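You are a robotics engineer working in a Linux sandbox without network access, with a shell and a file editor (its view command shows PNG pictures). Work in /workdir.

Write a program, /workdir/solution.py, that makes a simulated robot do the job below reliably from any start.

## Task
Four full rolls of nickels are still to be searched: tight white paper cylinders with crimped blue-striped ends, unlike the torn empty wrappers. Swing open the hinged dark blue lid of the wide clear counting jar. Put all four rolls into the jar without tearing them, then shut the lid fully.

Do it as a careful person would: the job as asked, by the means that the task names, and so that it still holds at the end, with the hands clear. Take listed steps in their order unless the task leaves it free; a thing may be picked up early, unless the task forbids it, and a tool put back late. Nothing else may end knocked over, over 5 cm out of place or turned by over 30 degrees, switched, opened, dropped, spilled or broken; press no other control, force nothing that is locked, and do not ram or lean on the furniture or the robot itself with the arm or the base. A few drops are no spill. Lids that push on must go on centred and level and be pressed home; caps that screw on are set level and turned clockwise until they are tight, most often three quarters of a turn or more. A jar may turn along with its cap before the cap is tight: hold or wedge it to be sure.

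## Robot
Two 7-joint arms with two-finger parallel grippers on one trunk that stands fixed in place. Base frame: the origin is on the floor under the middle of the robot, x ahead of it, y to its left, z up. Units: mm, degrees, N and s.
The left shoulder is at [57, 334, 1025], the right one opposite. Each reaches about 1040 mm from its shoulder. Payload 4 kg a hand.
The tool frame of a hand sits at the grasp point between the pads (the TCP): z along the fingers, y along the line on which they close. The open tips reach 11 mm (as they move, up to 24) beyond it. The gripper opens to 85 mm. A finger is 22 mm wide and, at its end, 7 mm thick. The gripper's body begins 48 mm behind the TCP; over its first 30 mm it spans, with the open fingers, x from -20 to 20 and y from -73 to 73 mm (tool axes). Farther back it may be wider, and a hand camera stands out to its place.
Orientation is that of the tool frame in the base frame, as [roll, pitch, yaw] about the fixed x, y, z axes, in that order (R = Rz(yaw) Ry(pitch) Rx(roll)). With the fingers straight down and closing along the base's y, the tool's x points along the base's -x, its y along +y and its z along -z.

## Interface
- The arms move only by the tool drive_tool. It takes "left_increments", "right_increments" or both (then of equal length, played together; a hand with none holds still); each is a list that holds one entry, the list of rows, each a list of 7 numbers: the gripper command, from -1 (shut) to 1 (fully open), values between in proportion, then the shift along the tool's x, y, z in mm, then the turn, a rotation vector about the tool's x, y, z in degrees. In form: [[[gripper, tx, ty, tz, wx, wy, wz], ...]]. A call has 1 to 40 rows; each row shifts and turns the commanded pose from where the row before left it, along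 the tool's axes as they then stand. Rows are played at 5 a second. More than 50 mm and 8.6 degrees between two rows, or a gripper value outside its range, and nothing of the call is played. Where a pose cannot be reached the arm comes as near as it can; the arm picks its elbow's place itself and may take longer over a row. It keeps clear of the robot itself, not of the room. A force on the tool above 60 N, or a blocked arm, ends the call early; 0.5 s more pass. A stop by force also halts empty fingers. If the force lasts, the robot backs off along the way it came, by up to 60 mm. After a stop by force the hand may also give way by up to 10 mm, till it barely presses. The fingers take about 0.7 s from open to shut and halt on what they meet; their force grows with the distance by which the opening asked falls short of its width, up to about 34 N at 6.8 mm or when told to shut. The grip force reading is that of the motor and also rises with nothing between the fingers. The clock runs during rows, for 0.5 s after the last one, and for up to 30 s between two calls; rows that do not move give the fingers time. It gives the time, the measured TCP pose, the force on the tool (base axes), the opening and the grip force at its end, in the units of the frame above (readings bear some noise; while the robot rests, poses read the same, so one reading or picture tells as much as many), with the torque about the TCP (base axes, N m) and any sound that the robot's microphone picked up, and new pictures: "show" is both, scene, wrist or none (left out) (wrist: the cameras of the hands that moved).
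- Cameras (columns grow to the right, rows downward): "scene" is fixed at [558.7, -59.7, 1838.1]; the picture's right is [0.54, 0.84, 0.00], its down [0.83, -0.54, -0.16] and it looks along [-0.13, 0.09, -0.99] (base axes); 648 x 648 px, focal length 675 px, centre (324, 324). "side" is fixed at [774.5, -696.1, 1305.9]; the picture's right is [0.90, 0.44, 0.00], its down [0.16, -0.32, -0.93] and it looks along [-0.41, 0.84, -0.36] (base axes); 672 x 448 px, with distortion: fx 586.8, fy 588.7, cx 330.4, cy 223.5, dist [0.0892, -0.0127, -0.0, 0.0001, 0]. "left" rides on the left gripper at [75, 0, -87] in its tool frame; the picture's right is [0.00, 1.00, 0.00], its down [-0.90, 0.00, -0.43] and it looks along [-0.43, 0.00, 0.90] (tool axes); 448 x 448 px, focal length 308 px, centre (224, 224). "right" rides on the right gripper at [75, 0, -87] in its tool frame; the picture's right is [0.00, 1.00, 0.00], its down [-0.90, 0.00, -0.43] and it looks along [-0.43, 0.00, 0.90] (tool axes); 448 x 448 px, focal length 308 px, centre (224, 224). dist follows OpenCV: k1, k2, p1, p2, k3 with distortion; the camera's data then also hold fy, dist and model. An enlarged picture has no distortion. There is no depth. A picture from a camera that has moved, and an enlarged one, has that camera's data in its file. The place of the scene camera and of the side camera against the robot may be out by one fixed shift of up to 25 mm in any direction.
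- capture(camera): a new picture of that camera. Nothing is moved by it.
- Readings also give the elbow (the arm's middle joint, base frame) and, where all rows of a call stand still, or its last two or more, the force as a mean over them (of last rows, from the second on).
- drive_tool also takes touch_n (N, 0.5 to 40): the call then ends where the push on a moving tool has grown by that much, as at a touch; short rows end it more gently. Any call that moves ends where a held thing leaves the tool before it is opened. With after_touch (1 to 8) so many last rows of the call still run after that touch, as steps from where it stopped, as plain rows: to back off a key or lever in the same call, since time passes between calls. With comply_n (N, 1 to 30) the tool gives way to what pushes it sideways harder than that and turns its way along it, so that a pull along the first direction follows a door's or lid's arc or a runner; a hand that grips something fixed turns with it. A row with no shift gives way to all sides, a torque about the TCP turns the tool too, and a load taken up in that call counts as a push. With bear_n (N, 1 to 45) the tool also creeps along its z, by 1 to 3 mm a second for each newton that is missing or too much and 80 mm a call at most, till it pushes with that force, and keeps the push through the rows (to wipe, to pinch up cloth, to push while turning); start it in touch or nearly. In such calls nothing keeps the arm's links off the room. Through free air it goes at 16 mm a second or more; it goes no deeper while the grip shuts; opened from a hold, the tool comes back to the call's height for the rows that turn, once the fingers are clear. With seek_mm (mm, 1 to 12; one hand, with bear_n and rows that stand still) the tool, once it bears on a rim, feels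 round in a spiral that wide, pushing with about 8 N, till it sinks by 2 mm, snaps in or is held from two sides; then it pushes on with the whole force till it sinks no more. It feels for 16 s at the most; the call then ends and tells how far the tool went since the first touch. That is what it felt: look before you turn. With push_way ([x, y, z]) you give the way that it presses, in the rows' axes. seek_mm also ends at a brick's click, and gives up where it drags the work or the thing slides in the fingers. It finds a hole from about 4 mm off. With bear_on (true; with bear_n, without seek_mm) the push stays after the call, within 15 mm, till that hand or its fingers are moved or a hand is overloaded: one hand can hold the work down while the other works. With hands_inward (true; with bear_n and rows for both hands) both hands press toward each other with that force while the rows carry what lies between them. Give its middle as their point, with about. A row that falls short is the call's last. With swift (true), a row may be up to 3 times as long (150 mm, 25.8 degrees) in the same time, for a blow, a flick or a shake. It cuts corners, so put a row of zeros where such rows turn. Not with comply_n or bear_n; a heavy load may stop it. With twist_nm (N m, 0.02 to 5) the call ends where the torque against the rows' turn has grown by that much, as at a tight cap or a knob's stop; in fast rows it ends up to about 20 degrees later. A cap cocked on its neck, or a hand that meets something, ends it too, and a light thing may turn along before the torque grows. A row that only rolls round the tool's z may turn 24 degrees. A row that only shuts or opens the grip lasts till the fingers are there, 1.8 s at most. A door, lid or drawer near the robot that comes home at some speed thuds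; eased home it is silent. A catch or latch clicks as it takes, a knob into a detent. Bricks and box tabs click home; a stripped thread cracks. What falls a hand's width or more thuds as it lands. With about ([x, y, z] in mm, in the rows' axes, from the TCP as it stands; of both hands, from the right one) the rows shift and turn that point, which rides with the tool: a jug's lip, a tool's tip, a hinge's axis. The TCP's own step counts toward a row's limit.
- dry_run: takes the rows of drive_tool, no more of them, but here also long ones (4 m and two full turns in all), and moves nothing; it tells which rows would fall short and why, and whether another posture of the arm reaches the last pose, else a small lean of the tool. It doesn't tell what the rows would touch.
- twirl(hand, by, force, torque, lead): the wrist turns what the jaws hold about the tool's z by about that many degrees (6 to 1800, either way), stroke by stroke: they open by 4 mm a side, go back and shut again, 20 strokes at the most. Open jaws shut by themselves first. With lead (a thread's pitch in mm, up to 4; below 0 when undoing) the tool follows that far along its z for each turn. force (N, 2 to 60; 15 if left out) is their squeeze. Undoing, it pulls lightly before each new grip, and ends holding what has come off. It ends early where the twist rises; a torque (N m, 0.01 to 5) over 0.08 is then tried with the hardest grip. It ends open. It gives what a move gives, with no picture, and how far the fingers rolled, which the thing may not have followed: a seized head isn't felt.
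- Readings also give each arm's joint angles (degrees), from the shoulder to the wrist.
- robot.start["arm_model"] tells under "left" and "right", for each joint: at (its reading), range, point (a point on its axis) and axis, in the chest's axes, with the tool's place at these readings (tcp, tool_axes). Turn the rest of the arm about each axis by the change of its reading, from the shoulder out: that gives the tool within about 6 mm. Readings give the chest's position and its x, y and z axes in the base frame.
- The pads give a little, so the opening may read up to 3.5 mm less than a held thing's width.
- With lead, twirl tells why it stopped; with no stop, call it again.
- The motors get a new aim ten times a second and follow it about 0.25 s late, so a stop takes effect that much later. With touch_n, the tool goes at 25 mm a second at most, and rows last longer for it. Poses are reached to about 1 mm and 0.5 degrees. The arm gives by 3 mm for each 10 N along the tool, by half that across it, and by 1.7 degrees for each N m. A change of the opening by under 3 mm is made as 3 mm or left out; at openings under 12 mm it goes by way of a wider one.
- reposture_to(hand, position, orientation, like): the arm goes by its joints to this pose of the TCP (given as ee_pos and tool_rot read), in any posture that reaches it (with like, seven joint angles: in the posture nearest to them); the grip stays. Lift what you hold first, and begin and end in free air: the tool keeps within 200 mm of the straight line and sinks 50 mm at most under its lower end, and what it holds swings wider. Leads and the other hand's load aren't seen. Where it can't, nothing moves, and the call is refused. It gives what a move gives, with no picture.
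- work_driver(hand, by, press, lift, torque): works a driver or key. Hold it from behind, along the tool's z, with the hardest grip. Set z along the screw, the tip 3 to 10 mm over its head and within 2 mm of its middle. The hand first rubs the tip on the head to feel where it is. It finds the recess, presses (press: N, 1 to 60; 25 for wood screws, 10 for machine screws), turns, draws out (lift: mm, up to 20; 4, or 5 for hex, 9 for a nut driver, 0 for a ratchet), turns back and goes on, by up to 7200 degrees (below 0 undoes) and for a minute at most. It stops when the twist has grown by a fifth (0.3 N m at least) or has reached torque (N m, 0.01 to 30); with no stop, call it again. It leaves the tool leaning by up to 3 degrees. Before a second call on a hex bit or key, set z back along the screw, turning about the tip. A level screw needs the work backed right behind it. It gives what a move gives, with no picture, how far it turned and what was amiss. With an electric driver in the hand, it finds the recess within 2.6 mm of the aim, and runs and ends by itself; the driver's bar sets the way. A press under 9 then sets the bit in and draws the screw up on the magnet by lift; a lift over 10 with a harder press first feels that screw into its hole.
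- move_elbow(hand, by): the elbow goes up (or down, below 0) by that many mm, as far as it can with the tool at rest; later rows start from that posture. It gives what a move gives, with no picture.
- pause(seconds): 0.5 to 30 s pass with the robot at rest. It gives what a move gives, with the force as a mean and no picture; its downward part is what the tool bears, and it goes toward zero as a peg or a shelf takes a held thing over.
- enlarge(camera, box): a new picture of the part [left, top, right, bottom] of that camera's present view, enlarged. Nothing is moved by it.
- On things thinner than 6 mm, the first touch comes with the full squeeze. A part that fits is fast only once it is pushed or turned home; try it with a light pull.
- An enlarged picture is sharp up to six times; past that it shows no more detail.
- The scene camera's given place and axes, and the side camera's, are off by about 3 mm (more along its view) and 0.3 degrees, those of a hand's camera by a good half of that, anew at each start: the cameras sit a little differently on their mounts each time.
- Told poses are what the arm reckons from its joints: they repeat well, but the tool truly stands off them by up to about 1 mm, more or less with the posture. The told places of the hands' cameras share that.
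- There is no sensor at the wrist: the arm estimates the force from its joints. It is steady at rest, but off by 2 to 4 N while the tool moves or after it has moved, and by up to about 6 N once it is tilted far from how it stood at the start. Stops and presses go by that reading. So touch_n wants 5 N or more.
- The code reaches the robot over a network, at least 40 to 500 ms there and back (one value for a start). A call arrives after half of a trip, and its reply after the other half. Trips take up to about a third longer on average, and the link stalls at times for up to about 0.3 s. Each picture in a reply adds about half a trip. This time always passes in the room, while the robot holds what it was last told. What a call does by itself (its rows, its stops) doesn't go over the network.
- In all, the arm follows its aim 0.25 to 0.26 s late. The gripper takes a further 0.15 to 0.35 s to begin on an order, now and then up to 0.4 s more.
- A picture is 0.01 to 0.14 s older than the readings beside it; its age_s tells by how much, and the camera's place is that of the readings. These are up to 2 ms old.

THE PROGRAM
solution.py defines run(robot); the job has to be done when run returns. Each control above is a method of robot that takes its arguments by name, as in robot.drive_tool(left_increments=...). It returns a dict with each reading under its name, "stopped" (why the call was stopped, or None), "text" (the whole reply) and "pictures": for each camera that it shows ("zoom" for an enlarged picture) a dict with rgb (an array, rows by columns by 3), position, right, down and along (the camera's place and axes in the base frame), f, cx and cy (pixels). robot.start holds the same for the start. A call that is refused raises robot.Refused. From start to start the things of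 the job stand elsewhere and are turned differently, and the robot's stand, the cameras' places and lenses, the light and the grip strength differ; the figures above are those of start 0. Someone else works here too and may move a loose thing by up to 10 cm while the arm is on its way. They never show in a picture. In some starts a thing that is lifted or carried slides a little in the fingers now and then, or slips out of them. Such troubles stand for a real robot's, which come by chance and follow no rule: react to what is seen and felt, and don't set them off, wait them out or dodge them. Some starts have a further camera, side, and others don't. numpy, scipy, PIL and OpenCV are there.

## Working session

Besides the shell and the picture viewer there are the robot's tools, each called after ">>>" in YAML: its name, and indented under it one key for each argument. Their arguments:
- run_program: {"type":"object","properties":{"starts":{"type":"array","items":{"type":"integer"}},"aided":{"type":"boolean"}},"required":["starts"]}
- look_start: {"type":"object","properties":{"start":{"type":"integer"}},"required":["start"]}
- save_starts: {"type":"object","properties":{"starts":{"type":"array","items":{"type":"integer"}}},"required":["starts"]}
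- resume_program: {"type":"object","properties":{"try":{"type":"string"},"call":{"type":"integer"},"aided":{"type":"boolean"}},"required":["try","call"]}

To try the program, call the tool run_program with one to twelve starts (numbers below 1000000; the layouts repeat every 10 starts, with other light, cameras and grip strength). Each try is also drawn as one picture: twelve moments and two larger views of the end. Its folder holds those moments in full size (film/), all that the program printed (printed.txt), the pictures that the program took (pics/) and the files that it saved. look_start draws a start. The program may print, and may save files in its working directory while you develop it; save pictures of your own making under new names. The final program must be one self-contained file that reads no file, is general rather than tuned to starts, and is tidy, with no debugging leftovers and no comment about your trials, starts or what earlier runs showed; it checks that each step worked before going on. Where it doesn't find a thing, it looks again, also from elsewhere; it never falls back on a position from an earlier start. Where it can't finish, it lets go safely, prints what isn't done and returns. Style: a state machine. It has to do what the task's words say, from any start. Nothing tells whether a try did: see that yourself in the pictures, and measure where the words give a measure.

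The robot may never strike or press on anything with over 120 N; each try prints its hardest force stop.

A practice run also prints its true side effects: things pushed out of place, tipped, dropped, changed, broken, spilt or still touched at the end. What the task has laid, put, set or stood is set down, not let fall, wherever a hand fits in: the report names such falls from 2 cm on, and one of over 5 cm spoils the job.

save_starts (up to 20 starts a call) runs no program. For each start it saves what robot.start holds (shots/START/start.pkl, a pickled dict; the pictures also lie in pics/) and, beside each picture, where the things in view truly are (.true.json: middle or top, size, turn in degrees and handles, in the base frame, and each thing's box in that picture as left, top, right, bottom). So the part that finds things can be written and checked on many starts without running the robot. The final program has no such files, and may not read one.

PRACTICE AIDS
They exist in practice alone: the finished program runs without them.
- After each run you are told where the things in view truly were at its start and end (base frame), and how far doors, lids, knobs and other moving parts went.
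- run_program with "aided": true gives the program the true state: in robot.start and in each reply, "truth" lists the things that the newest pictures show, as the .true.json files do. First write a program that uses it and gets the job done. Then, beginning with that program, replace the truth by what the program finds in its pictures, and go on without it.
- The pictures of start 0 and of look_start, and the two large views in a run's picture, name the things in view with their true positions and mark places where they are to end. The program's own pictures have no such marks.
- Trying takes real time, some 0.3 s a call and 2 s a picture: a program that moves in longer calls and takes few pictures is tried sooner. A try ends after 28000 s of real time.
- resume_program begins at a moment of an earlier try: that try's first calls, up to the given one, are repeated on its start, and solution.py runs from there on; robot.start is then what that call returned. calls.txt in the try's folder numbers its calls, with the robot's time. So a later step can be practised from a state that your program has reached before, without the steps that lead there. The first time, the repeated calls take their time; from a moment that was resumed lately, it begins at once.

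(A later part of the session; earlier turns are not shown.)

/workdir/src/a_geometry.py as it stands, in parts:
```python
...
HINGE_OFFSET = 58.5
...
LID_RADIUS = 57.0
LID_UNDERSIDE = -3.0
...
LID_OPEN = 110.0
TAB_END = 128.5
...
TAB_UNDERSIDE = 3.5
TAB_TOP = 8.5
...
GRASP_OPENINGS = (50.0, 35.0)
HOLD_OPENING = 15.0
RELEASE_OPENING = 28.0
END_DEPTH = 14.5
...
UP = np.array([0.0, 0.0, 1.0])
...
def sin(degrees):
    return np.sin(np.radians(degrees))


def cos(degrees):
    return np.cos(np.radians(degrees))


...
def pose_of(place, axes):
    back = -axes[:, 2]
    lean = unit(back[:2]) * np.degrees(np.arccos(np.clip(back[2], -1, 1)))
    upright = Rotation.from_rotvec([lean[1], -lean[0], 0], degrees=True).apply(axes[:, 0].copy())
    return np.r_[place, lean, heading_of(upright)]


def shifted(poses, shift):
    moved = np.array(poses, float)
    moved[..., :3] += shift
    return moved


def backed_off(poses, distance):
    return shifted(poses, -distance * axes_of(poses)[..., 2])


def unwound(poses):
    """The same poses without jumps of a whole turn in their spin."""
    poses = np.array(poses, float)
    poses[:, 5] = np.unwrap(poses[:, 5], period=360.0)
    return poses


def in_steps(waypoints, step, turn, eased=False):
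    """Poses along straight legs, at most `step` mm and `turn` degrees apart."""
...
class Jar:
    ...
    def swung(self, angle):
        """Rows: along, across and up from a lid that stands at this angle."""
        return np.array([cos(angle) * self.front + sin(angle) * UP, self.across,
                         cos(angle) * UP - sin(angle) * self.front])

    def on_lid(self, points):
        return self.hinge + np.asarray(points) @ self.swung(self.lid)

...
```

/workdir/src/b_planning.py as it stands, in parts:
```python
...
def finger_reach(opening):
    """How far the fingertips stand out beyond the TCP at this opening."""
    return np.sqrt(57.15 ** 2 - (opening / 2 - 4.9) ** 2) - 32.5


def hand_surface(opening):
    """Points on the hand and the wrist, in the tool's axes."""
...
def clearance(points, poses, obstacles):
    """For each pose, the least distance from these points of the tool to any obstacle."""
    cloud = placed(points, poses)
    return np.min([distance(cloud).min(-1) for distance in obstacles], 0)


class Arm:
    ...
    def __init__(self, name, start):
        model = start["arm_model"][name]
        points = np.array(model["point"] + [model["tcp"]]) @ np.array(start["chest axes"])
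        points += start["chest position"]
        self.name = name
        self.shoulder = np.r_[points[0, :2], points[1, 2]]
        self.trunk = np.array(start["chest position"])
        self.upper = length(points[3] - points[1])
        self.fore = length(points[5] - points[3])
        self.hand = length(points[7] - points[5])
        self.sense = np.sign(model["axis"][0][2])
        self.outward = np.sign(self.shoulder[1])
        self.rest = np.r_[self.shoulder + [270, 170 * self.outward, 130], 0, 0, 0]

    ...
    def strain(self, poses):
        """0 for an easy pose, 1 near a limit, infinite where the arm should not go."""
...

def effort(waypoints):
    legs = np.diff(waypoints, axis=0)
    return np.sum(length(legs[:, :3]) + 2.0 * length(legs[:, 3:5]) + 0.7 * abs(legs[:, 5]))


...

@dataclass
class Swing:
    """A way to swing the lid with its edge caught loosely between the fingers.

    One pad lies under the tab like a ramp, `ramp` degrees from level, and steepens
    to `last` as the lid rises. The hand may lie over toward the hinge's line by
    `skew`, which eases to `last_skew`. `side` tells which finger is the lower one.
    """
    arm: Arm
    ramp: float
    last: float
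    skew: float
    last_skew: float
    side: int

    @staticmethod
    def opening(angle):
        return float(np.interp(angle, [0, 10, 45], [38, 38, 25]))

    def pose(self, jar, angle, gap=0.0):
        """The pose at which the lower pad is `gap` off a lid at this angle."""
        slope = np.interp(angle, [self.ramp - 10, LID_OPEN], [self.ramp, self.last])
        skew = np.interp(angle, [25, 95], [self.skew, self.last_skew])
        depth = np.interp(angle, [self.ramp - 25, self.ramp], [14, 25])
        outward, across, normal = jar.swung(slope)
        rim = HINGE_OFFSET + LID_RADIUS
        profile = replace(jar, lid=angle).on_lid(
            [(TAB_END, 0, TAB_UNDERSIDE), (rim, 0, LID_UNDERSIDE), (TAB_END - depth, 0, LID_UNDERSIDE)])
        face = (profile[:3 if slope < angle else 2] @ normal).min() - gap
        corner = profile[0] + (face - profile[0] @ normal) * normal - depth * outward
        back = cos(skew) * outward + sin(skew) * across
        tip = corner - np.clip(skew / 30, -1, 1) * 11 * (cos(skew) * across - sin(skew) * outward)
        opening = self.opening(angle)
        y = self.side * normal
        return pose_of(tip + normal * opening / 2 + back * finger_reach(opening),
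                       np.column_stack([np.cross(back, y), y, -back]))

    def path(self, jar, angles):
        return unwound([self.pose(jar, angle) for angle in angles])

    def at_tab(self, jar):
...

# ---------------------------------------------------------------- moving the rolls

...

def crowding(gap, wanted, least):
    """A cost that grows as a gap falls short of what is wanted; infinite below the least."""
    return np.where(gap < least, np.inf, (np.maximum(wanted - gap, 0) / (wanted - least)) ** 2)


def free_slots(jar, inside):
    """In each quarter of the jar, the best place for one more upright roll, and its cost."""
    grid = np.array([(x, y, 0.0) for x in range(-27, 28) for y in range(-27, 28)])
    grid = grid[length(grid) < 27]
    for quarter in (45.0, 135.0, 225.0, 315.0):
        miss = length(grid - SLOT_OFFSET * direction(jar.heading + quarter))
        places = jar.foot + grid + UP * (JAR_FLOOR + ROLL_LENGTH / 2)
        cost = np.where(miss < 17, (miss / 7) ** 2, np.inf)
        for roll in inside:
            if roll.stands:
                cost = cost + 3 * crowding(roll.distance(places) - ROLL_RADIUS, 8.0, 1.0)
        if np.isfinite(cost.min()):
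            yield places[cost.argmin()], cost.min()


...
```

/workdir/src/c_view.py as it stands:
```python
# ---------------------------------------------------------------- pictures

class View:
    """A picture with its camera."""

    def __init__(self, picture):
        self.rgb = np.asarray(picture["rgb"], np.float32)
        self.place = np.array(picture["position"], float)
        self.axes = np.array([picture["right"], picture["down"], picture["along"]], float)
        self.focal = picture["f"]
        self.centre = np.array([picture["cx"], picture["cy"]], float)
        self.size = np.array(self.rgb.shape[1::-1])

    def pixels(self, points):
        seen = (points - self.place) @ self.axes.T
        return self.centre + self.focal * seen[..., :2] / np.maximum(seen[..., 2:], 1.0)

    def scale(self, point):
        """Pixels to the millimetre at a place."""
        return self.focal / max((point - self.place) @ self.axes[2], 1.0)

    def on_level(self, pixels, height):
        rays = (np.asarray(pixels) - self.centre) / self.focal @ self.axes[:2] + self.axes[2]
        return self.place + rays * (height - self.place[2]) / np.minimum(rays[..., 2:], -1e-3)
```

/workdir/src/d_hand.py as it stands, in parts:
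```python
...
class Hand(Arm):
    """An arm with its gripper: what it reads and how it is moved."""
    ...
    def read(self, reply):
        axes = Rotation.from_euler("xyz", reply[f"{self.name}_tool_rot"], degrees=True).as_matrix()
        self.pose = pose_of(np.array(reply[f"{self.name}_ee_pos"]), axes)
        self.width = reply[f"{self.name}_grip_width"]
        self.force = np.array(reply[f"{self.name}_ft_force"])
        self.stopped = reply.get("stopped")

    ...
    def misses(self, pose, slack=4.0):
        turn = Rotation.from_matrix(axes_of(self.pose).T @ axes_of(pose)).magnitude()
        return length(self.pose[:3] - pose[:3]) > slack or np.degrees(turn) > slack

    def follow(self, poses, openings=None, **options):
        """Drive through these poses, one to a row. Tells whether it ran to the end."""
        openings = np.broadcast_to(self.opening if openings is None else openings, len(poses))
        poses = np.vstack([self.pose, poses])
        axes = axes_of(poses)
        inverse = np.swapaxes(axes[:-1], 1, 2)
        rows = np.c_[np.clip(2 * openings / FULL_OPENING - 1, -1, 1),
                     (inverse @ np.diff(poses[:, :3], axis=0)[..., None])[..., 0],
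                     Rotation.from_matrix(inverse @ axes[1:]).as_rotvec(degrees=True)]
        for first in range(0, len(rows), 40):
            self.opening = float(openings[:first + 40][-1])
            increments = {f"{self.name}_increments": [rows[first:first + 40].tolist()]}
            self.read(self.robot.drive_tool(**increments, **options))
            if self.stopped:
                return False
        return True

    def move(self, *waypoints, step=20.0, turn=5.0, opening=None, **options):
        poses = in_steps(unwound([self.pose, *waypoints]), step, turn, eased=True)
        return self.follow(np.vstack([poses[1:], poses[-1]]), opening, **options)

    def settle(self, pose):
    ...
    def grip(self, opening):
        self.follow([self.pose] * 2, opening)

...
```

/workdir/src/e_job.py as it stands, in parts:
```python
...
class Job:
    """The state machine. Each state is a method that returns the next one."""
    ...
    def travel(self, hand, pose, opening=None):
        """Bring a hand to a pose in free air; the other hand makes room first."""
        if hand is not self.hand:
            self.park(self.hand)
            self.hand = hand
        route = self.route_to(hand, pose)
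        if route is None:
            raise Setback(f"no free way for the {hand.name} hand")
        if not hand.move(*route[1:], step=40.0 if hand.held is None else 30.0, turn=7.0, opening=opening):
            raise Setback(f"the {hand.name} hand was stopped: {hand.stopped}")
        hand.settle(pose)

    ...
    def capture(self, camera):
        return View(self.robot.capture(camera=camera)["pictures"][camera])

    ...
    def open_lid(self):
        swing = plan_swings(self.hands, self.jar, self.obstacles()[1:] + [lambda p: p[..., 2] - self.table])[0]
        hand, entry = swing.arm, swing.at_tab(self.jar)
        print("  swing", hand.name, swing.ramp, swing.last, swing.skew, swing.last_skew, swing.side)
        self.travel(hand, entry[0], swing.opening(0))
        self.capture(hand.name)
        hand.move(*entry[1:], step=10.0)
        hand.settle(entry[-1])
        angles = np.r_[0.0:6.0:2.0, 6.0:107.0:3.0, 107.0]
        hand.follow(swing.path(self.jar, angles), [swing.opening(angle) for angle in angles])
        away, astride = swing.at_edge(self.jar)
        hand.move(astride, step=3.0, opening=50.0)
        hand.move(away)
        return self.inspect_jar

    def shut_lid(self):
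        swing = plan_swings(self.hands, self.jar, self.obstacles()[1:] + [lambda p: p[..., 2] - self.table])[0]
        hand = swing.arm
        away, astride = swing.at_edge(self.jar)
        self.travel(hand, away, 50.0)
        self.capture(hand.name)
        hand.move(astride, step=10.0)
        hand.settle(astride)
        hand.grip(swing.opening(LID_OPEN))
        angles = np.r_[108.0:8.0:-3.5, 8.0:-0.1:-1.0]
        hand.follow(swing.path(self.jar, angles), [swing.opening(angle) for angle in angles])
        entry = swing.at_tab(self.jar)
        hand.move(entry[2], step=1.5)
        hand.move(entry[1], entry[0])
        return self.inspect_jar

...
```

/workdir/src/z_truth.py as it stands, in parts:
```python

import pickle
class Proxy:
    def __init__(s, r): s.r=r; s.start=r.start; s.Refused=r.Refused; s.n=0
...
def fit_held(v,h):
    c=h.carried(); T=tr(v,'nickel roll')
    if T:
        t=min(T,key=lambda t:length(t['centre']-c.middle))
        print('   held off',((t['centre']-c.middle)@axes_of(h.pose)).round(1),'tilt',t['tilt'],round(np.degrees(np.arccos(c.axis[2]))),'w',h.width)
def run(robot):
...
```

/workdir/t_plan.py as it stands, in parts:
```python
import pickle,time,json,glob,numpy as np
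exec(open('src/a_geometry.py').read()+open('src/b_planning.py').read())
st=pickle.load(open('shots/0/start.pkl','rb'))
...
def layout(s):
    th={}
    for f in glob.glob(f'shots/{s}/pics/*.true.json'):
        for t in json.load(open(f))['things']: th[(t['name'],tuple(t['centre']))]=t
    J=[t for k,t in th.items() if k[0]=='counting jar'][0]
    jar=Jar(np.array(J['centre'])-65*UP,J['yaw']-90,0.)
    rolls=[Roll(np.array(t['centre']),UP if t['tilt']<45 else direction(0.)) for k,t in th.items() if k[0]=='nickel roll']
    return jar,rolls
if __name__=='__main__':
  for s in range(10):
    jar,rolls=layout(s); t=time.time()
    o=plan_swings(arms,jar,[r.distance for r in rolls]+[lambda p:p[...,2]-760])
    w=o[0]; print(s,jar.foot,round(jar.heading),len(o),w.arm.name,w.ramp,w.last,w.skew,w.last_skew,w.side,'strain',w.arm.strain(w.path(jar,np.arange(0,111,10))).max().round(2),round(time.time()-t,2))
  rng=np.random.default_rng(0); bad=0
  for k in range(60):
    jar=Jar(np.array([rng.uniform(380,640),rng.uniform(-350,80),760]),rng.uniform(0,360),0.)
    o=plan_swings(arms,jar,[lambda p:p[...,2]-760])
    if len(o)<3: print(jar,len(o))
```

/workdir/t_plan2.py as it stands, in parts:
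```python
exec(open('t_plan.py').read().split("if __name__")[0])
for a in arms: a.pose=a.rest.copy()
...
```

```bash
cd /workdir; python3 - <<'E'
s=open('src/b_planning.py').read()
a=s.index('@dataclass\nclass Swing:'); b=s.index('# ---------------------------------------------------------------- moving the rolls')
s=s[:a]+'''@dataclass
class Swing:
    """A way to swing the lid with its edge caught loosely between the fingers.

    One pad lies under the tab like a ramp, `ramp` degrees from level, and steepens
    to `last` as the lid rises. The hand may lie over toward the hinge's line by
    `skew`, which eases to `last_skew`. `side` tells which finger is the lower one.
    """
    arm: Arm
    ramp: float
    last: float
    skew: float
    last_skew: float
    side: int

    def pose(self, jar, angle, depth, opening, gap=0.0, behind=0.0):
        """The pose at which the tab of a lid at this angle is `depth` inside the fingers.

        The lower pad is `gap` off the lid; with `behind` at 1 the upper pad bears the lid instead.
        """
        slope = np.interp(angle, [self.ramp - 10, LID_OPEN], [self.ramp, self.last])
        skew = np.interp(angle, [45, LID_OPEN], [self.skew, self.last_skew])
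        outward, across, normal = jar.swung(slope)
        edge, inner = HINGE_OFFSET + LID_RADIUS, TAB_END - depth
        lid = replace(jar, lid=angle)
        under = [(TAB_END, 0, TAB_UNDERSIDE)]
        if inner < edge - 2:
            under += [(edge, 0, LID_UNDERSIDE), (inner if slope < angle else edge, 0, LID_UNDERSIDE)]
        elif slope < angle:
            under += [(inner, 0, TAB_UNDERSIDE)]
        under = lid.on_lid(under)
        lower = (under @ normal).min()
        upper = lid.on_lid((TAB_END, 0, TAB_TOP)) @ normal
        face = lower + behind * (upper - opening - lower) - gap
        corner = under[0] + (face - under[0] @ normal) * normal - depth * outward
        back = cos(skew) * outward + sin(skew) * across
        tip = corner - np.clip(skew / 30, -1, 1) * 11 * (cos(skew) * across - sin(skew) * outward)
        y = self.side * normal
        return pose_of(tip + normal * opening / 2 + back * finger_reach(opening),
                       np.column_stack([np.cross(back, y), y, -back]))

    def rising(self, jar):
        """Poses and openings that open the lid and lay it against its stop.

        The pad draws outward all the way up: dragging inward, it would tip the light jar.
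        """
        angles = np.r_[0.0:6.0:2.0, 6.0:84.0:3.0, 84.0:110.1:2.0]
        depths = np.interp(angles, [0, 75, 96, 106], [14.5, 9, 9.5, 14])
        openings = np.interp(angles, [10, 60, 98, 106], [TAB_OPENING, 19, 19, 26])
        behind = np.interp(angles, [90, 98], [0, 1])
        return np.array([self.pose(jar, angle, depth, opening, behind=share) for angle, depth, opening, share
                         in zip(angles, depths, openings, behind)]), openings

    def falling(self, jar):
        """Poses and openings that take the lid off its stop and ease it shut."""
        angles = np.r_[108.0:22.0:-3.5, 22.0:6.0:-2.0, 6.0:-0.1:-1.0]
        depths = np.interp(angles, [12, 35, 60], [12.5, 12.5, 25])
        openings = np.interp(angles, [10, 45], [TAB_OPENING, 25])
        return np.array([self.pose(jar, *row) for row in zip(angles, depths, openings)]), openings

    def at_tab(self, jar):
        """From free air to just under the shut lid's tab."""
        under = self.pose(jar, 0.0, 14.5, TAB_OPENING, gap=5.0)
        outward = jar.swung(self.ramp)[0]
        return np.array([backed_off(shifted(under, 45 * outward + 20 * UP), 30),
                         shifted(under, 30 * outward), under])

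    def at_edge(self, jar):
        """From free air to astride the open lid's edge."""
        astride = self.pose(jar, LID_OPEN, 25.0, 25.0, gap=3.0)
        return np.array([shifted(astride, 60 * jar.swung(LID_OPEN)[0]), astride])


def plan_swings(arms, jar, obstacles):
    """Ways to swing the lid with their costs, the easiest first."""
    options = []
    points = hand_surface(TAB_OPENING)
    for arm, ramp, last, skew, keep, side in itertools.product(
            arms, (35, 40, 45, 55), (90, 105), (0, -25, 25, -45, 45, -60, 60, -75, 75), (0, 1), (-1, 1)):
        if keep and not skew:
            continue
        swing = Swing(arm, ramp, last, skew, skew * keep, side)
        entry = swing.at_tab(jar)
        if np.isinf(arm.strain(entry).max()):
            continue
        arc = [swing.pose(jar, angle, 14.5, 25.0) for angle in range(0, 111, 10)]
        poses = np.vstack([entry, arc, swing.at_edge(jar)[::-1]])
        cost = (arm.strain(poses).max() + crowding(clearance(points, poses[:7], obstacles).min(), 25, 10)
                + (skew / 80) ** 2 + (1 - keep) * abs(skew) / 60 + ((ramp - 35) / 14) ** 2)
        if np.isfinite(cost):
            options.append((cost, swing))
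    return sorted(options, key=lambda option: option[0])


'''+s[b:]
a=s.index('def crowding('); b=s.index('def free_slots')
cr=s[a:b]; s=s[:a]+s[b:]
s=s.replace('def effort(waypoints):',cr+'def effort(waypoints):')
s=s.replace("[270, 170 * self.outward, 130]","[310, 200 * self.outward, 130]")
open('src/b_planning.py','w').write(s)
g=open('src/a_geometry.py').read()
g=g.replace("HOLD_OPENING = 15.0\n","TAB_OPENING = 38.0\nHOLD_OPENING = 15.0\n")
open('src/a_geometry.py','w').write(g)
h=open('src/d_hand.py').read()
h=h.replace('''            if self.stopped:
                return False
''','''            if self.stopped or self.misses(poses[1:first + 41][-1], 12.0):
                return False
''')
h=h.replace('''        poses = in_steps(unwound([self.pose, *waypoints]), step, turn, eased=True)
        return self.follow(np.vstack([poses[1:], poses[-1]]), opening, **options)
''','''        return self.take(unwound([self.pose, *waypoints]), step, turn, opening, **options)

    def take(self, route, step, turn, opening=None, **options):
        poses = in_steps(route, step, turn, eased=True)
        return self.follow(np.vstack([poses[1:], poses[-1]]), opening, **options)
''')
open('src/d_hand.py','w').write(h)
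j=open('src/e_job.py').read()
j=j.replace("hand.move(*route[1:], step=40.0 if hand.held is None else 30.0, turn=7.0, opening=opening)","hand.take(route, 40.0 if hand.held is None else 30.0, 7.0, opening)")
j=j.replace("[lambda p: p[..., 2] - self.table])[0]\n","[lambda p: p[..., 2] - self.table])[0][1]\n")
j=j.replace("swing.opening(0))","TAB_OPENING)")
j=j.replace('''        angles = np.r_[0.0:6.0:2.0, 6.0:107.0:3.0, 107.0]
        hand.follow(swing.path(self.jar, angles), [swing.opening(angle) for angle in angles])
        away, astride = swing.at_edge(self.jar)
        hand.move(astride, step=3.0, opening=50.0)
        hand.move(away)
''','''        hand.follow(*swing.rising(self.jar))
        hand.grip(50.0)
        hand.move(swing.at_edge(self.jar)[0])
''')
j=j.replace('''        hand.grip(swing.opening(LID_OPEN))
        angles = np.r_[108.0:8.0:-3.5, 8.0:-0.1:-1.0]
        hand.follow(swing.path(self.jar, angles), [swing.opening(angle) for angle in angles])
''','''        poses, openings = swing.falling(self.jar)
        hand.grip(openings[0])
        hand.follow(poses, openings)
''')
open('src/e_job.py','w').write(j)
z=open('src/z_truth.py').read()
z=z.replace("np.arccos(c.axis[2])","np.arccos(min(c.axis[2],1))")
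z=z.replace("import pickle\n","import pickle,builtins\nLOG=open('log.txt','w',buffering=1)\ndef print(*a,**k): builtins.print(*a,file=LOG,**k)\n")
open('src/z_truth.py','w').write(z)
t=open('t_plan.py').read()
t=t[:t.index("if __name__")]+'''if __name__=='__main__':
  for s in range(10):
    jar,rolls=layout(s); t=time.time()
    o=plan_swings(arms,jar,[r.distance for r in rolls]+[lambda p:p[...,2]-760])
    w=o[0][1]; print(s,jar.foot,round(jar.heading),len(o),w.arm.name,w.ramp,w.last,w.skew,w.last_skew,w.side,'strain',w.arm.strain(w.rising(jar)[0]).max().round(2),round(time.time()-t,2))
  rng=np.random.default_rng(0); bad=0
  for k in range(80):
    jar=Jar(np.array([rng.uniform(380,640),rng.uniform(-350,80),760]),rng.uniform(0,360),0.)
    o=plan_swings(arms,jar,[lambda p:p[...,2]-760])
    if len(o)<3: print(jar,len(o))
'''
open('t_plan.py','w').write(t)
E
python3 t_plan.py | tail -n +7
cat > src/z_swingdbg.py <<'E'
_follow=Hand.follow
def follow(s,poses,openings=None,**o):
    if isinstance(openings,np.ndarray):
        for i in range(0,len(poses),5):
            _follow(s,poses[i:i+5],openings[i:i+5])
            r=s.robot.capture(camera='scene'); T=r['truth']
            if not any(t['name']=='counting jar lid' for t in T): T=T+s.robot.capture(camera=s.name)['truth']
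            print('   sw',i+5,[(t['centre'][:2],t['yaw'],t['tilt']) for t in T if t['name']=='counting jar'][:1],[t['now'] for t in T if t['name']=='counting jar lid'][:1],s.width)
        return True
    return _follow(s,poses,openings,**o)
Hand.follow=follow
def decide(s):
    s.n=getattr(s,'n',0)+1
    if s.n==1:
        e=np.random.default_rng(int(s.jar.foot[0])).choice([-1,1],3)*[2,2,1]; s.jar.foot=s.jar.foot+e; print('   err',e@s.jar.swung(0).T)
        return s.open_lid
Job.decide=decide
E
cat src/a_geometry.py src/b_planning.py src/c_view.py src/d_hand.py src/e_job.py src/z_truth.py src/z_swingdbg.py > solution.py; python3 -c "import solution"
```

```text
0 [ 448. -128.  760.] -185 14 right 40 90 -45 0 1 strain 0.2 0.65
1 [ 444. -138.  760.] -252 24 right 40 90 0 0 1 strain 0.0 0.73
2 [ 456. -255.  760.] -11 116 left 35 90 75 75 -1 strain 0.04 0.74
3 [408. -87. 760.] -84 52 right 35 90 0 0 -1 strain 0.0 0.71
4 [ 455. -235.  760.] -123 52 right 35 90 25 25 -1 strain 0.0 0.79
5 [487. -32. 760.] 75 84 left 35 90 25 25 1 strain 0.12 0.93
6 [ 520. -187.  760.] 40 71 left 35 90 25 25 1 strain 0.0 0.93
7 [507. -67. 760.] 28 52 left 40 90 25 25 1 strain 0.0 0.74
8 [ 536. -218.  760.] 83 38 right 35 90 25 25 1 strain 0.0 0.87
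9 [488. -19. 760.] -236 25 right 40 90 0 0 1 strain 0.0 0.78
Jar(foot=array([ 629.3601871 , -191.15610323,  760.        ]), heading=198.9401437876634, lid=0.0) 0
```

>>> run_program:
  starts: [0,1,2,3,4,5,6,7,8,9]
  aided: true

```text
start 0: the program ran to its end; ended at 64 s after 45 calls; force stops 0; side effects: none; picture: runs/013_start0/film.png
truly, at the start (base frame, mm): counting jar lid middle [447.0, -128.0, 897.0], turned to -0.0 degrees (shut 0.0, open 110.0); nickel roll middle [710.0, 81.0, 774.0], turned -90.0 degrees; counting jar middle [448.0, -128.0, 825.0], turned -95.0 degrees; nickel roll middle [715.0, 191.0, 774.0], turned -90.0 degrees; nickel roll middle [580.0, 80.0, 800.0], turned -90.0 degrees; nickel roll middle [580.0, 200.0, 800.0], turned -90.0 degrees; crimped wrapper end middle [580.0, 200.0, 833.0], turned -90.0 degrees; jar reset button middle [478.0, -131.0, 904.0], slid to -0.0 (shut 0.0, open 2.0); crimped wrapper end middle [580.0, 80.0, 833.0], turned -90.0 degrees; crimped wrapper end middle [682.0, 191.0, 774.0], turned -90.0 degrees
truly, at the end (base frame, mm): counting jar lid middle [531.0, -135.0, 947.0], turned to 110.0 degrees (shut 0.0, open 110.0); nickel roll middle [710.0, 81.0, 774.0], turned -90.0 degrees; counting jar middle [449.0, -128.0, 825.0], turned -94.0 degrees; nickel roll middle [715.0, 191.0, 774.0], turned -90.0 degrees; nickel roll middle [580.0, 80.0, 800.0], turned -90.0 degrees; nickel roll middle [580.0, 200.0, 800.0], turned -90.0 degrees; right coin feeler middle [528.0, -146.0, 946.0], slid to -0.0 (shut 0.0, open 5.0); left coin feeler middle [529.0, -123.0, 946.0], slid to -0.0 (shut 0.0, open 5.0); jar reset button middle [526.0, -134.0, 915.0], slid to -0.0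 (shut 0.0, open 2.0); crimped wrapper end middle [580.0, 80.0, 833.0], turned -90.0 degrees; nickel middle [730.0, -190.0, 765.0], turned -90.0 degrees; nickel middle [730.0, -217.0, 765.0], turned -40.0 degrees; nickel middle [730.0, -244.0, 765.0], turned 10.0 degrees; coin tray middle [745.0, -220.0, 773.0], turned -90.0 degrees; nickel middle [758.0, -190.0, 765.0], turned 60.0 degrees
truly, parts that move: counting jar lid turns from 0 (shut) to 110 (open) degrees: -0 at the start, -0 to 110 on the way, 110 at the end; jar reset button slides from 0 (shut) to 2 (open) mm: -0 at the start, -0 to -0 on the way, -0 at the end; left coin feeler slides from 0 (shut) to 5 (open) mm: -0 at the start, -0 to -0 on the way, -0 at the end; right coin feeler slides from 0 (shut) to 5 (open) mm: -0 at the start, -0 to -0 on the way, -0 at the end

start 1: the program ran to its end; ended at 65 s after 45 calls; force stops 0; side effects: none; picture: runs/013_start1/film.png
truly, at the start (base frame, mm): counting jar lid middle [444.0, -137.0, 897.0], turned to -0.0 degrees (shut 0.0, open 110.0); nickel roll middle [660.0, -19.0, 774.0], turned -90.0 degrees; counting jar middle [444.0, -138.0, 825.0], turned -162.0 degrees; nickel roll middle [665.0, 91.0, 774.0], turned -90.0 degrees; nickel roll middle [530.0, -20.0, 800.0], turned -90.0 degrees; nickel roll middle [530.0, 100.0, 800.0], turned -90.0 degrees; jar reset button middle [453.0, -166.0, 904.0], slid to -0.0 (shut 0.0, open 2.0); crimped wrapper end middle [530.0, 100.0, 833.0], turned -90.0 degrees; crimped wrapper end middle [530.0, -20.0, 833.0], turned -90.0 degrees; crimped wrapper end middle [632.0, 91.0, 774.0], turned -90.0 degrees; crimped wrapper end middle [627.0, -19.0, 774.0], turned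 -90.0 degrees
truly, at the end (base frame, mm): counting jar lid middle [470.0, -216.0, 947.0], turned to 110.0 degrees (shut 0.0, open 110.0); nickel roll middle [660.0, -19.0, 774.0], turned -90.0 degrees; counting jar middle [444.0, -138.0, 825.0], turned -162.0 degrees; nickel roll middle [665.0, 91.0, 774.0], turned -90.0 degrees; nickel roll middle [530.0, -20.0, 800.0], turned -90.0 degrees; nickel roll middle [530.0, 100.0, 800.0], turned -90.0 degrees; left coin feeler middle [480.0, -210.0, 946.0], slid to -0.0 (shut 0.0, open 5.0); jar reset button middle [469.0, -212.0, 915.0], slid to -0.0 (shut 0.0, open 2.0); crimped wrapper end middle [530.0, -20.0, 833.0], turned -90.0 degrees; crimped wrapper end middle [530.0, 100.0, 833.0], turned -90.0 degrees; crimped wrapper end middle [627.0, -19.0, 774.0], turned -90.0 degrees
truly, parts that move: counting jar lid turns from 0 (shut) to 110 (open) degrees: -0 at the start, -0 to 110 on the way, 110 at the end; jar reset button slides from 0 (shut) to 2 (open) mm: -0 at the start, -0 to -0 on the way, -0 at the end; left coin feeler slides from 0 (shut) to 5 (open) mm: -0 at the start, -0 to -0 on the way, -0 at the end; right coin feeler slides from 0 (shut) to 5 (open) mm: -0 at the start, -0 to -0 on the way, -0 at the end

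start 2: the program ran to its end; ended at 95 s after 46 calls; force stops 0; side effects: none; picture: runs/013_start2/film.png
truly, at the start (base frame, mm): counting jar lid middle [457.0, -255.0, 897.0], turned to -0.0 degrees (shut 0.0, open 110.0); nickel roll middle [660.0, 31.0, 774.0], turned -90.0 degrees; counting jar middle [456.0, -255.0, 825.0], turned 79.0 degrees; nickel roll middle [665.0, 141.0, 774.0], turned -90.0 degrees; nickel roll middle [530.0, 30.0, 800.0], turned -90.0 degrees; nickel roll middle [530.0, 150.0, 800.0], turned -90.0 degrees; crimped wrapper end middle [530.0, 150.0, 833.0], turned -90.0 degrees; crimped wrapper end middle [530.0, 30.0, 833.0], turned -90.0 degrees; jar reset button middle [426.0, -250.0, 904.0], slid to -0.0 (shut 0.0, open 2.0); crimped wrapper end middle [632.0, 141.0, 774.0], turned -90.0 degrees; crimped wrapper end middle [627.0, 31.0, 774.0], turned -90.0 degrees
truly, at the end (base frame, mm): counting jar lid middle [377.0, -238.0, 947.0], turned to 110.0 degrees (shut 0.0, open 110.0); nickel roll middle [660.0, 31.0, 774.0], turned -90.0 degrees; counting jar middle [457.0, -256.0, 825.0], turned 78.0 degrees; nickel roll middle [665.0, 141.0, 774.0], turned -90.0 degrees; nickel roll middle [530.0, 30.0, 800.0], turned -90.0 degrees; nickel roll middle [530.0, 150.0, 800.0], turned -90.0 degrees; jar reset button middle [381.0, -239.0, 915.0], slid to -0.0 (shut 0.0, open 2.0); crimped wrapper end middle [530.0, 30.0, 833.0], turned -90.0 degrees; nickel middle [680.0, -240.0, 765.0], turned -90.0 degrees; nickel middle [680.0, -267.0, 765.0], turned -40.0 degrees
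truly, parts that move: counting jar lid turns from 0 (shut) to 110 (open) degrees: -0 at the start, -0 to 110 on the way, 110 at the end; jar reset button slides from 0 (shut) to 2 (open) mm: -0 at the start, -0 to -0 on the way, -0 at the end; left coin feeler slides from 0 (shut) to 5 (open) mm: -0 at the start, -0 to -0 on the way, -0 at the end; right coin feeler slides from 0 (shut) to 5 (open) mm: -0 at the start, -0 to -0 on the way, -0 at the end

start 3: the program ran to its end; ended at 63 s after 43 calls; force stops 0; side effects: none; picture: runs/013_start3/film.png
truly, at the start (base frame, mm): counting jar lid middle [408.0, -88.0, 897.0], turned to -0.0 degrees (shut 0.0, open 110.0); nickel roll middle [610.0, 31.0, 774.0], turned -90.0 degrees; counting jar middle [408.0, -87.0, 825.0], turned 6.0 degrees; nickel roll middle [615.0, 141.0, 774.0], turned -90.0 degrees; nickel roll middle [480.0, 30.0, 800.0], turned -90.0 degrees; nickel roll middle [480.0, 150.0, 800.0], turned -90.0 degrees; jar reset button middle [405.0, -57.0, 904.0], slid to -0.0 (shut 0.0, open 2.0); crimped wrapper end middle [480.0, 30.0, 833.0], turned -90.0 degrees; crimped wrapper end middle [480.0, 150.0, 833.0], turned -90.0 degrees; crimped wrapper end middle [577.0, 31.0, 774.0], turned -90.0 degrees; nickel middle [630.0, -240.0, 765.0], turned -90.0 degrees; nickel middle [630.0, -267.0, 765.0], turned -40.0 degrees; coin tray middle [645.0, -270.0, 773.0], turned -90.0 degrees; nickel middle [658.0, -240.0, 765.0], turned 60.0 degrees; nickel middle [630.0, -294.0, 765.0], turned 10.0 degrees
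truly, at the end (base frame, mm): counting jar lid middle [399.0, -5.0, 947.0], turned to 110.0 degrees (shut 0.0, open 110.0); nickel roll middle [610.0, 31.0, 774.0], turned -90.0 degrees; counting jar middle [408.0, -86.0, 825.0], turned 6.0 degrees; nickel roll middle [615.0, 141.0, 774.0], turned -90.0 degrees; nickel roll middle [480.0, 30.0, 800.0], turned -90.0 degrees; nickel roll middle [480.0, 150.0, 800.0], turned -90.0 degrees; left coin feeler middle [388.0, -8.0, 946.0], slid to -0.0 (shut 0.0, open 5.0); right coin feeler middle [411.0, -6.0, 946.0], slid to -0.0 (shut 0.0, open 5.0); jar reset button middle [400.0, -9.0, 915.0], slid to -0.0 (shut 0.0, open 2.0); crimped wrapper end middle [480.0, 30.0, 833.0], turned -90.0 degrees; crimped wrapper end middle [480.0, 150.0, 833.0], turned -90.0 degrees; crimped wrapper end middle [577.0, 31.0, 774.0], turned -90.0 degrees
truly, parts that move: counting jar lid turns from 0 (shut) to 110 (open) degrees: -0 at the start, -0 to 110 on the way, 110 at the end; jar reset button slides from 0 (shut) to 2 (open) mm: -0 at the start, -0 to -0 on the way, -0 at the end; right coin feeler slides from 0 (shut) to 5 (open) mm: -0 at the start, -0 to -0 on the way, -0 at the end; left coin feeler slides from 0 (shut) to 5 (open) mm: -0 at the start, -0 to -0 on the way, -0 at the end

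start 4: the program ran to its end; ended at 63 s after 45 calls; force stops 0; side effects: none; picture: runs/013_start4/film.png
truly, at the start (base frame, mm): counting jar lid middle [454.0, -236.0, 897.0], turned to -0.0 degrees (shut 0.0, open 110.0); nickel roll middle [660.0, -19.0, 774.0], turned -90.0 degrees; counting jar middle [455.0, -235.0, 825.0], turned -33.0 degrees; nickel roll middle [665.0, 91.0, 774.0], turned -90.0 degrees; nickel roll middle [530.0, -20.0, 800.0], turned -90.0 degrees; nickel roll middle [530.0, 100.0, 800.0], turned -90.0 degrees; jar reset button middle [471.0, -210.0, 904.0], slid to -0.0 (shut 0.0, open 2.0); crimped wrapper end middle [530.0, 100.0, 833.0], turned -90.0 degrees; crimped wrapper end middle [530.0, -20.0, 833.0], turned -90.0 degrees
truly, at the end (base frame, mm): counting jar lid middle [504.0, -168.0, 947.0], turned to 110.0 degrees (shut 0.0, open 110.0); nickel roll middle [660.0, -19.0, 774.0], turned -90.0 degrees; counting jar middle [455.0, -234.0, 825.0], turned -36.0 degrees; nickel roll middle [665.0, 91.0, 774.0], turned -90.0 degrees; nickel roll middle [530.0, -20.0, 800.0], turned -90.0 degrees; nickel roll middle [530.0, 100.0, 800.0], turned -90.0 degrees; left coin feeler middle [493.0, -163.0, 946.0], slid to -0.0 (shut 0.0, open 5.0); right coin feeler middle [512.0, -176.0, 946.0], slid to -0.0 (shut 0.0, open 5.0); jar reset button middle [501.0, -171.0, 915.0], slid to -0.0 (shut 0.0, open 2.0); crimped wrapper end middle [530.0, -20.0, 833.0], turned -90.0 degrees; crimped wrapper end middle [530.0, 100.0, 833.0], turned -90.0 degrees; crimped wrapper end middle [627.0, -19.0, 774.0], turned -90.0 degrees
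truly, parts that move: counting jar lid turns from 0 (shut) to 110 (open) degrees: -0 at the start, -0 to 110 on the way, 110 at the end; jar reset button slides from 0 (shut) to 2 (open) mm: -0 at the start, -0 to -0 on the way, -0 at the end; right coin feeler slides from 0 (shut) to 5 (open) mm: -0 at the start, -0 to -0 on the way, -0 at the end; left coin feeler slides from 0 (shut) to 5 (open) mm: -0 at the start, -0 to -0 on the way, -0 at the end

start 5: the program ran to its end; ended at 67 s after 48 calls; force stops 0; side effects: none; picture: runs/013_start5/film.png
truly, at the start (base frame, mm): counting jar lid middle [487.0, -31.0, 897.0], turned to -0.0 degrees (shut 0.0, open 110.0); nickel roll middle [710.0, 31.0, 774.0], turned -90.0 degrees; counting jar middle [487.0, -32.0, 825.0], turned 165.0 degrees; nickel roll middle [715.0, 141.0, 774.0], turned -90.0 degrees; nickel roll middle [580.0, 30.0, 800.0], turned -90.0 degrees; nickel roll middle [580.0, 150.0, 800.0], turned -90.0 degrees; jar reset button middle [479.0, -61.0, 904.0], slid to -0.0 (shut 0.0, open 2.0); crimped wrapper end middle [580.0, 30.0, 833.0], turned -90.0 degrees
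truly, at the end (base frame, mm): counting jar lid middle [464.0, -112.0, 947.0], turned to 110.0 degrees (shut 0.0, open 110.0); nickel roll middle [710.0, 31.0, 774.0], turned -90.0 degrees; counting jar middle [487.0, -34.0, 825.0], turned 163.0 degrees; nickel roll middle [715.0, 141.0, 774.0], turned -90.0 degrees; nickel roll middle [580.0, 30.0, 800.0], turned -90.0 degrees; nickel roll middle [580.0, 150.0, 800.0], turned -90.0 degrees; right coin feeler middle [453.0, -107.0, 946.0], slid to -0.0 (shut 0.0, open 5.0); left coin feeler middle [475.0, -113.0, 946.0], slid to -0.0 (shut 0.0, open 5.0); jar reset button middle [465.0, -108.0, 915.0], slid to -0.0 (shut 0.0, open 2.0); crimped wrapper end middle [580.0, 30.0, 833.0], turned -90.0 degrees; crimped wrapper end middle [580.0, 150.0, 833.0], turned -90.0 degrees; crimped wrapper end middle [677.0, 31.0, 774.0], turned -90.0 degrees
truly, parts that move: counting jar lid turns from 0 (shut) to 110 (open) degrees: -0 at the start, -0 to 110 on the way, 110 at the end; jar reset button slides from 0 (shut) to 2 (open) mm: -0 at the start, -0 to -0 on the way, -0 at the end; left coin feeler slides from 0 (shut) to 5 (open) mm: -0 at the start, -0 to -0 on the way, -0 at the end; right coin feeler slides from 0 (shut) to 5 (open) mm: -0 at the start, -0 to -0 on the way, -0 at the end

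start 6: the program ran to its end; ended at 64 s after 47 calls; force stops 0; side effects: none; picture: runs/013_start6/film.png
truly, at the start (base frame, mm): counting jar lid middle [521.0, -186.0, 897.0], turned to -0.0 degrees (shut 0.0, open 110.0); nickel roll middle [660.0, -19.0, 774.0], turned -90.0 degrees; counting jar middle [520.0, -187.0, 825.0], turned 130.0 degrees; nickel roll middle [665.0, 91.0, 774.0], turned -90.0 degrees; nickel roll middle [530.0, -20.0, 800.0], turned -90.0 degrees; nickel roll middle [530.0, 100.0, 800.0], turned -90.0 degrees; jar reset button middle [497.0, -206.0, 904.0], slid to -0.0 (shut 0.0, open 2.0); crimped wrapper end middle [530.0, -20.0, 833.0], turned -90.0 degrees; crimped wrapper end middle [530.0, 100.0, 833.0], turned -90.0 degrees
truly, at the end (base frame, mm): counting jar lid middle [456.0, -240.0, 947.0], turned to 110.0 degrees (shut 0.0, open 110.0); nickel roll middle [660.0, -19.0, 774.0], turned -90.0 degrees; counting jar middle [520.0, -187.0, 825.0], turned 130.0 degrees; nickel roll middle [665.0, 91.0, 774.0], turned -90.0 degrees; nickel roll middle [530.0, -20.0, 800.0], turned -90.0 degrees; nickel roll middle [530.0, 100.0, 800.0], turned -90.0 degrees; right coin feeler middle [451.0, -230.0, 946.0], slid to -0.0 (shut 0.0, open 5.0); left coin feeler middle [465.0, -247.0, 946.0], slid to -0.0 (shut 0.0, open 5.0); jar reset button middle [460.0, -237.0, 915.0], slid to -0.0 (shut 0.0, open 2.0); crimped wrapper end middle [530.0, -20.0, 833.0], turned -90.0 degrees; crimped wrapper end middle [530.0, 100.0, 833.0], turned -90.0 degrees; crimped wrapper end middle [627.0, -19.0, 774.0], turned -90.0 degrees; crimped wrapper end middle [632.0, 91.0, 774.0], turned -90.0 degrees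; nickel middle [680.0, -290.0, 765.0], turned -90.0 degrees; nickel middle [680.0, -317.0, 765.0], turned -40.0 degrees; coin tray middle [695.0, -320.0, 773.0], turned -90.0 degrees
truly, parts that move: counting jar lid turns from 0 (shut) to 110 (open) degrees: -0 at the start, -0 to 110 on the way, 110 at the end; jar reset button slides from 0 (shut) to 2 (open) mm: -0 at the start, -0 to -0 on the way, -0 at the end; right coin feeler slides from 0 (shut) to 5 (open) mm: -0 at the start, -0 to -0 on the way, -0 at the end; left coin feeler slides from 0 (shut) to 5 (open) mm: -0 at the start, -0 to -0 on the way, -0 at the end

start 7: the program ran to its end; ended at 66 s after 48 calls; force stops 0; side effects: none; picture: runs/013_start7/film.png
truly, at the start (base frame, mm): counting jar lid middle [508.0, -67.0, 897.0], turned to -0.0 degrees (shut 0.0, open 110.0); nickel roll middle [710.0, 31.0, 774.0], turned -90.0 degrees; counting jar middle [507.0, -67.0, 825.0], turned 118.0 degrees; nickel roll middle [715.0, 141.0, 774.0], turned -90.0 degrees; nickel roll middle [580.0, 30.0, 800.0], turned -90.0 degrees; nickel roll middle [580.0, 150.0, 800.0], turned -90.0 degrees; jar reset button middle [480.0, -81.0, 904.0], slid to -0.0 (shut 0.0, open 2.0); crimped wrapper end middle [580.0, 150.0, 833.0], turned -90.0 degrees
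truly, at the end (base frame, mm): counting jar lid middle [431.0, -102.0, 947.0], turned to 110.0 degrees (shut 0.0, open 110.0); nickel roll middle [710.0, 31.0, 774.0], turned -90.0 degrees; counting jar middle [505.0, -68.0, 825.0], turned 115.0 degrees; nickel roll middle [715.0, 141.0, 774.0], turned -90.0 degrees; nickel roll middle [580.0, 30.0, 800.0], turned -90.0 degrees; nickel roll middle [580.0, 150.0, 800.0], turned -90.0 degrees; right coin feeler middle [428.0, -91.0, 946.0], slid to -0.0 (shut 0.0, open 5.0); left coin feeler middle [438.0, -112.0, 946.0], slid to -0.0 (shut 0.0, open 5.0); jar reset button middle [435.0, -101.0, 915.0], slid to -0.0 (shut 0.0, open 2.0); crimped wrapper end middle [580.0, 30.0, 833.0], turned -90.0 degrees; crimped wrapper end middle [580.0, 150.0, 833.0], turned -90.0 degrees; crimped wrapper end middle [677.0, 31.0, 774.0], turned -90.0 degrees; crimped wrapper end middle [682.0, 141.0, 774.0], turned -90.0 degrees
truly, parts that move: counting jar lid turns from 0 (shut) to 110 (open) degrees: -0 at the start, -0 to 110 on the way, 110 at the end; jar reset button slides from 0 (shut) to 2 (open) mm: -0 at the start, -0 to -0 on the way, -0 at the end; right coin feeler slides from 0 (shut) to 5 (open) mm: -0 at the start, -0 to -0 on the way, -0 at the end; left coin feeler slides from 0 (shut) to 5 (open) mm: -0 at the start, -0 to -0 on the way, -0 at the end

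start 8: the program ran to its end; ended at 59 s after 44 calls; force stops 0; side effects: none; picture: runs/013_start8/film.png
truly, at the start (base frame, mm): counting jar lid middle [536.0, -217.0, 897.0], turned to -0.0 degrees (shut 0.0, open 110.0); nickel roll middle [660.0, 31.0, 774.0], turned -90.0 degrees; counting jar middle [536.0, -218.0, 825.0], turned 173.0 degrees; nickel roll middle [665.0, 141.0, 774.0], turned -90.0 degrees; nickel roll middle [530.0, 30.0, 800.0], turned -90.0 degrees; nickel roll middle [530.0, 150.0, 800.0], turned -90.0 degrees; crimped wrapper end middle [530.0, 150.0, 833.0], turned -90.0 degrees; crimped wrapper end middle [530.0, 30.0, 833.0], turned -90.0 degrees; jar reset button middle [533.0, -248.0, 904.0], slid to -0.0 (shut 0.0, open 2.0); crimped wrapper end middle [627.0, 31.0, 774.0], turned -90.0 degrees; crimped wrapper end middle [632.0, 141.0, 774.0], turned -90.0 degrees
truly, at the end (base frame, mm): counting jar lid middle [523.0, -300.0, 947.0], turned to 110.0 degrees (shut 0.0, open 110.0); nickel roll middle [660.0, 31.0, 774.0], turned -90.0 degrees; counting jar middle [535.0, -219.0, 825.0], turned 171.0 degrees; nickel roll middle [665.0, 141.0, 774.0], turned -90.0 degrees; nickel roll middle [530.0, 30.0, 800.0], turned -90.0 degrees; nickel roll middle [530.0, 150.0, 800.0], turned -90.0 degrees; right coin feeler middle [512.0, -296.0, 946.0], slid to -0.0 (shut 0.0, open 5.0); left coin feeler middle [534.0, -300.0, 946.0], slid to -0.0 (shut 0.0, open 5.0); jar reset button middle [523.0, -296.0, 915.0], slid to -0.0 (shut 0.0, open 2.0); crimped wrapper end middle [530.0, 30.0, 833.0], turned -90.0 degrees; nickel middle [680.0, -240.0, 765.0], turned -90.0 degrees; nickel middle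 [680.0, -267.0, 765.0], turned -40.0 degrees; nickel middle [680.0, -294.0, 765.0], turned 10.0 degrees; coin tray middle [695.0, -270.0, 773.0], turned -90.0 degrees; nickel middle [708.0, -240.0, 765.0], turned 60.0 degrees; crimped wrapper end middle [627.0, 31.0, 774.0], turned -90.0 degrees
truly, parts that move: counting jar lid turns from 0 (shut) to 110 (open) degrees: -0 at the start, -0 to 110 on the way, 110 at the end; jar reset button slides from 0 (shut) to 2 (open) mm: -0 at the start, -0 to -0 on the way, -0 at the end; right coin feeler slides from 0 (shut) to 5 (open) mm: -0 at the start, -0 to -0 on the way, -0 at the end; left coin feeler slides from 0 (shut) to 5 (open) mm: -0 at the start, -0 to -0 on the way, -0 at the end

start 9: the program ran to its end; ended at 55 s after 44 calls; force stops 0; side effects: none; picture: runs/013_start9/film.png
truly, at the start (base frame, mm): counting jar lid middle [487.0, -18.0, 897.0], turned to -0.0 degrees (shut 0.0, open 110.0); nickel roll middle [660.0, 81.0, 774.0], turned -90.0 degrees; counting jar middle [488.0, -19.0, 825.0], turned -146.0 degrees; nickel roll middle [665.0, 191.0, 774.0], turned -90.0 degrees; nickel roll middle [530.0, 80.0, 800.0], turned -90.0 degrees; nickel roll middle [530.0, 200.0, 800.0], turned -90.0 degrees; jar reset button middle [505.0, -44.0, 904.0], slid to -0.0 (shut 0.0, open 2.0); crimped wrapper end middle [530.0, 200.0, 833.0], turned -90.0 degrees; crimped wrapper end middle [530.0, 80.0, 833.0], turned -90.0 degrees
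truly, at the end (base frame, mm): counting jar lid middle [534.0, -88.0, 947.0], turned to 110.0 degrees (shut 0.0, open 110.0); nickel roll middle [660.0, 81.0, 774.0], turned -90.0 degrees; counting jar middle [488.0, -20.0, 825.0], turned -146.0 degrees; nickel roll middle [665.0, 191.0, 774.0], turned -90.0 degrees; nickel roll middle [530.0, 80.0, 800.0], turned -90.0 degrees; nickel roll middle [530.0, 200.0, 800.0], turned -90.0 degrees; right coin feeler middle [523.0, -92.0, 946.0], slid to -0.0 (shut 0.0, open 5.0); jar reset button middle [532.0, -84.0, 915.0], slid to -0.0 (shut 0.0, open 2.0); crimped wrapper end middle [530.0, 80.0, 833.0], turned -90.0 degrees; crimped wrapper end middle [530.0, 200.0, 833.0], turned -90.0 degrees; crimped wrapper end middle [627.0, 81.0, 774.0], turned -90.0 degrees; nickel middle [680.0, -190.0, 765.0], turned -90.0 degrees; nickel middle [680.0, -217.0, 765.0], turned -40.0 degrees
truly, parts that move: counting jar lid turns from 0 (shut) to 110 (open) degrees: -0 at the start, -0 to 110 on the way, 110 at the end; jar reset button slides from 0 (shut) to 2 (open) mm: -0 at the start, -0 to -0 on the way, -0 at the end; left coin feeler slides from 0 (shut) to 5 (open) mm: -0 at the start, -0 to -0 on the way, -0 at the end; right coin feeler slides from 0 (shut) to 5 (open) mm: -0 at the start, -0 to -0 on the way, -0 at the end
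```

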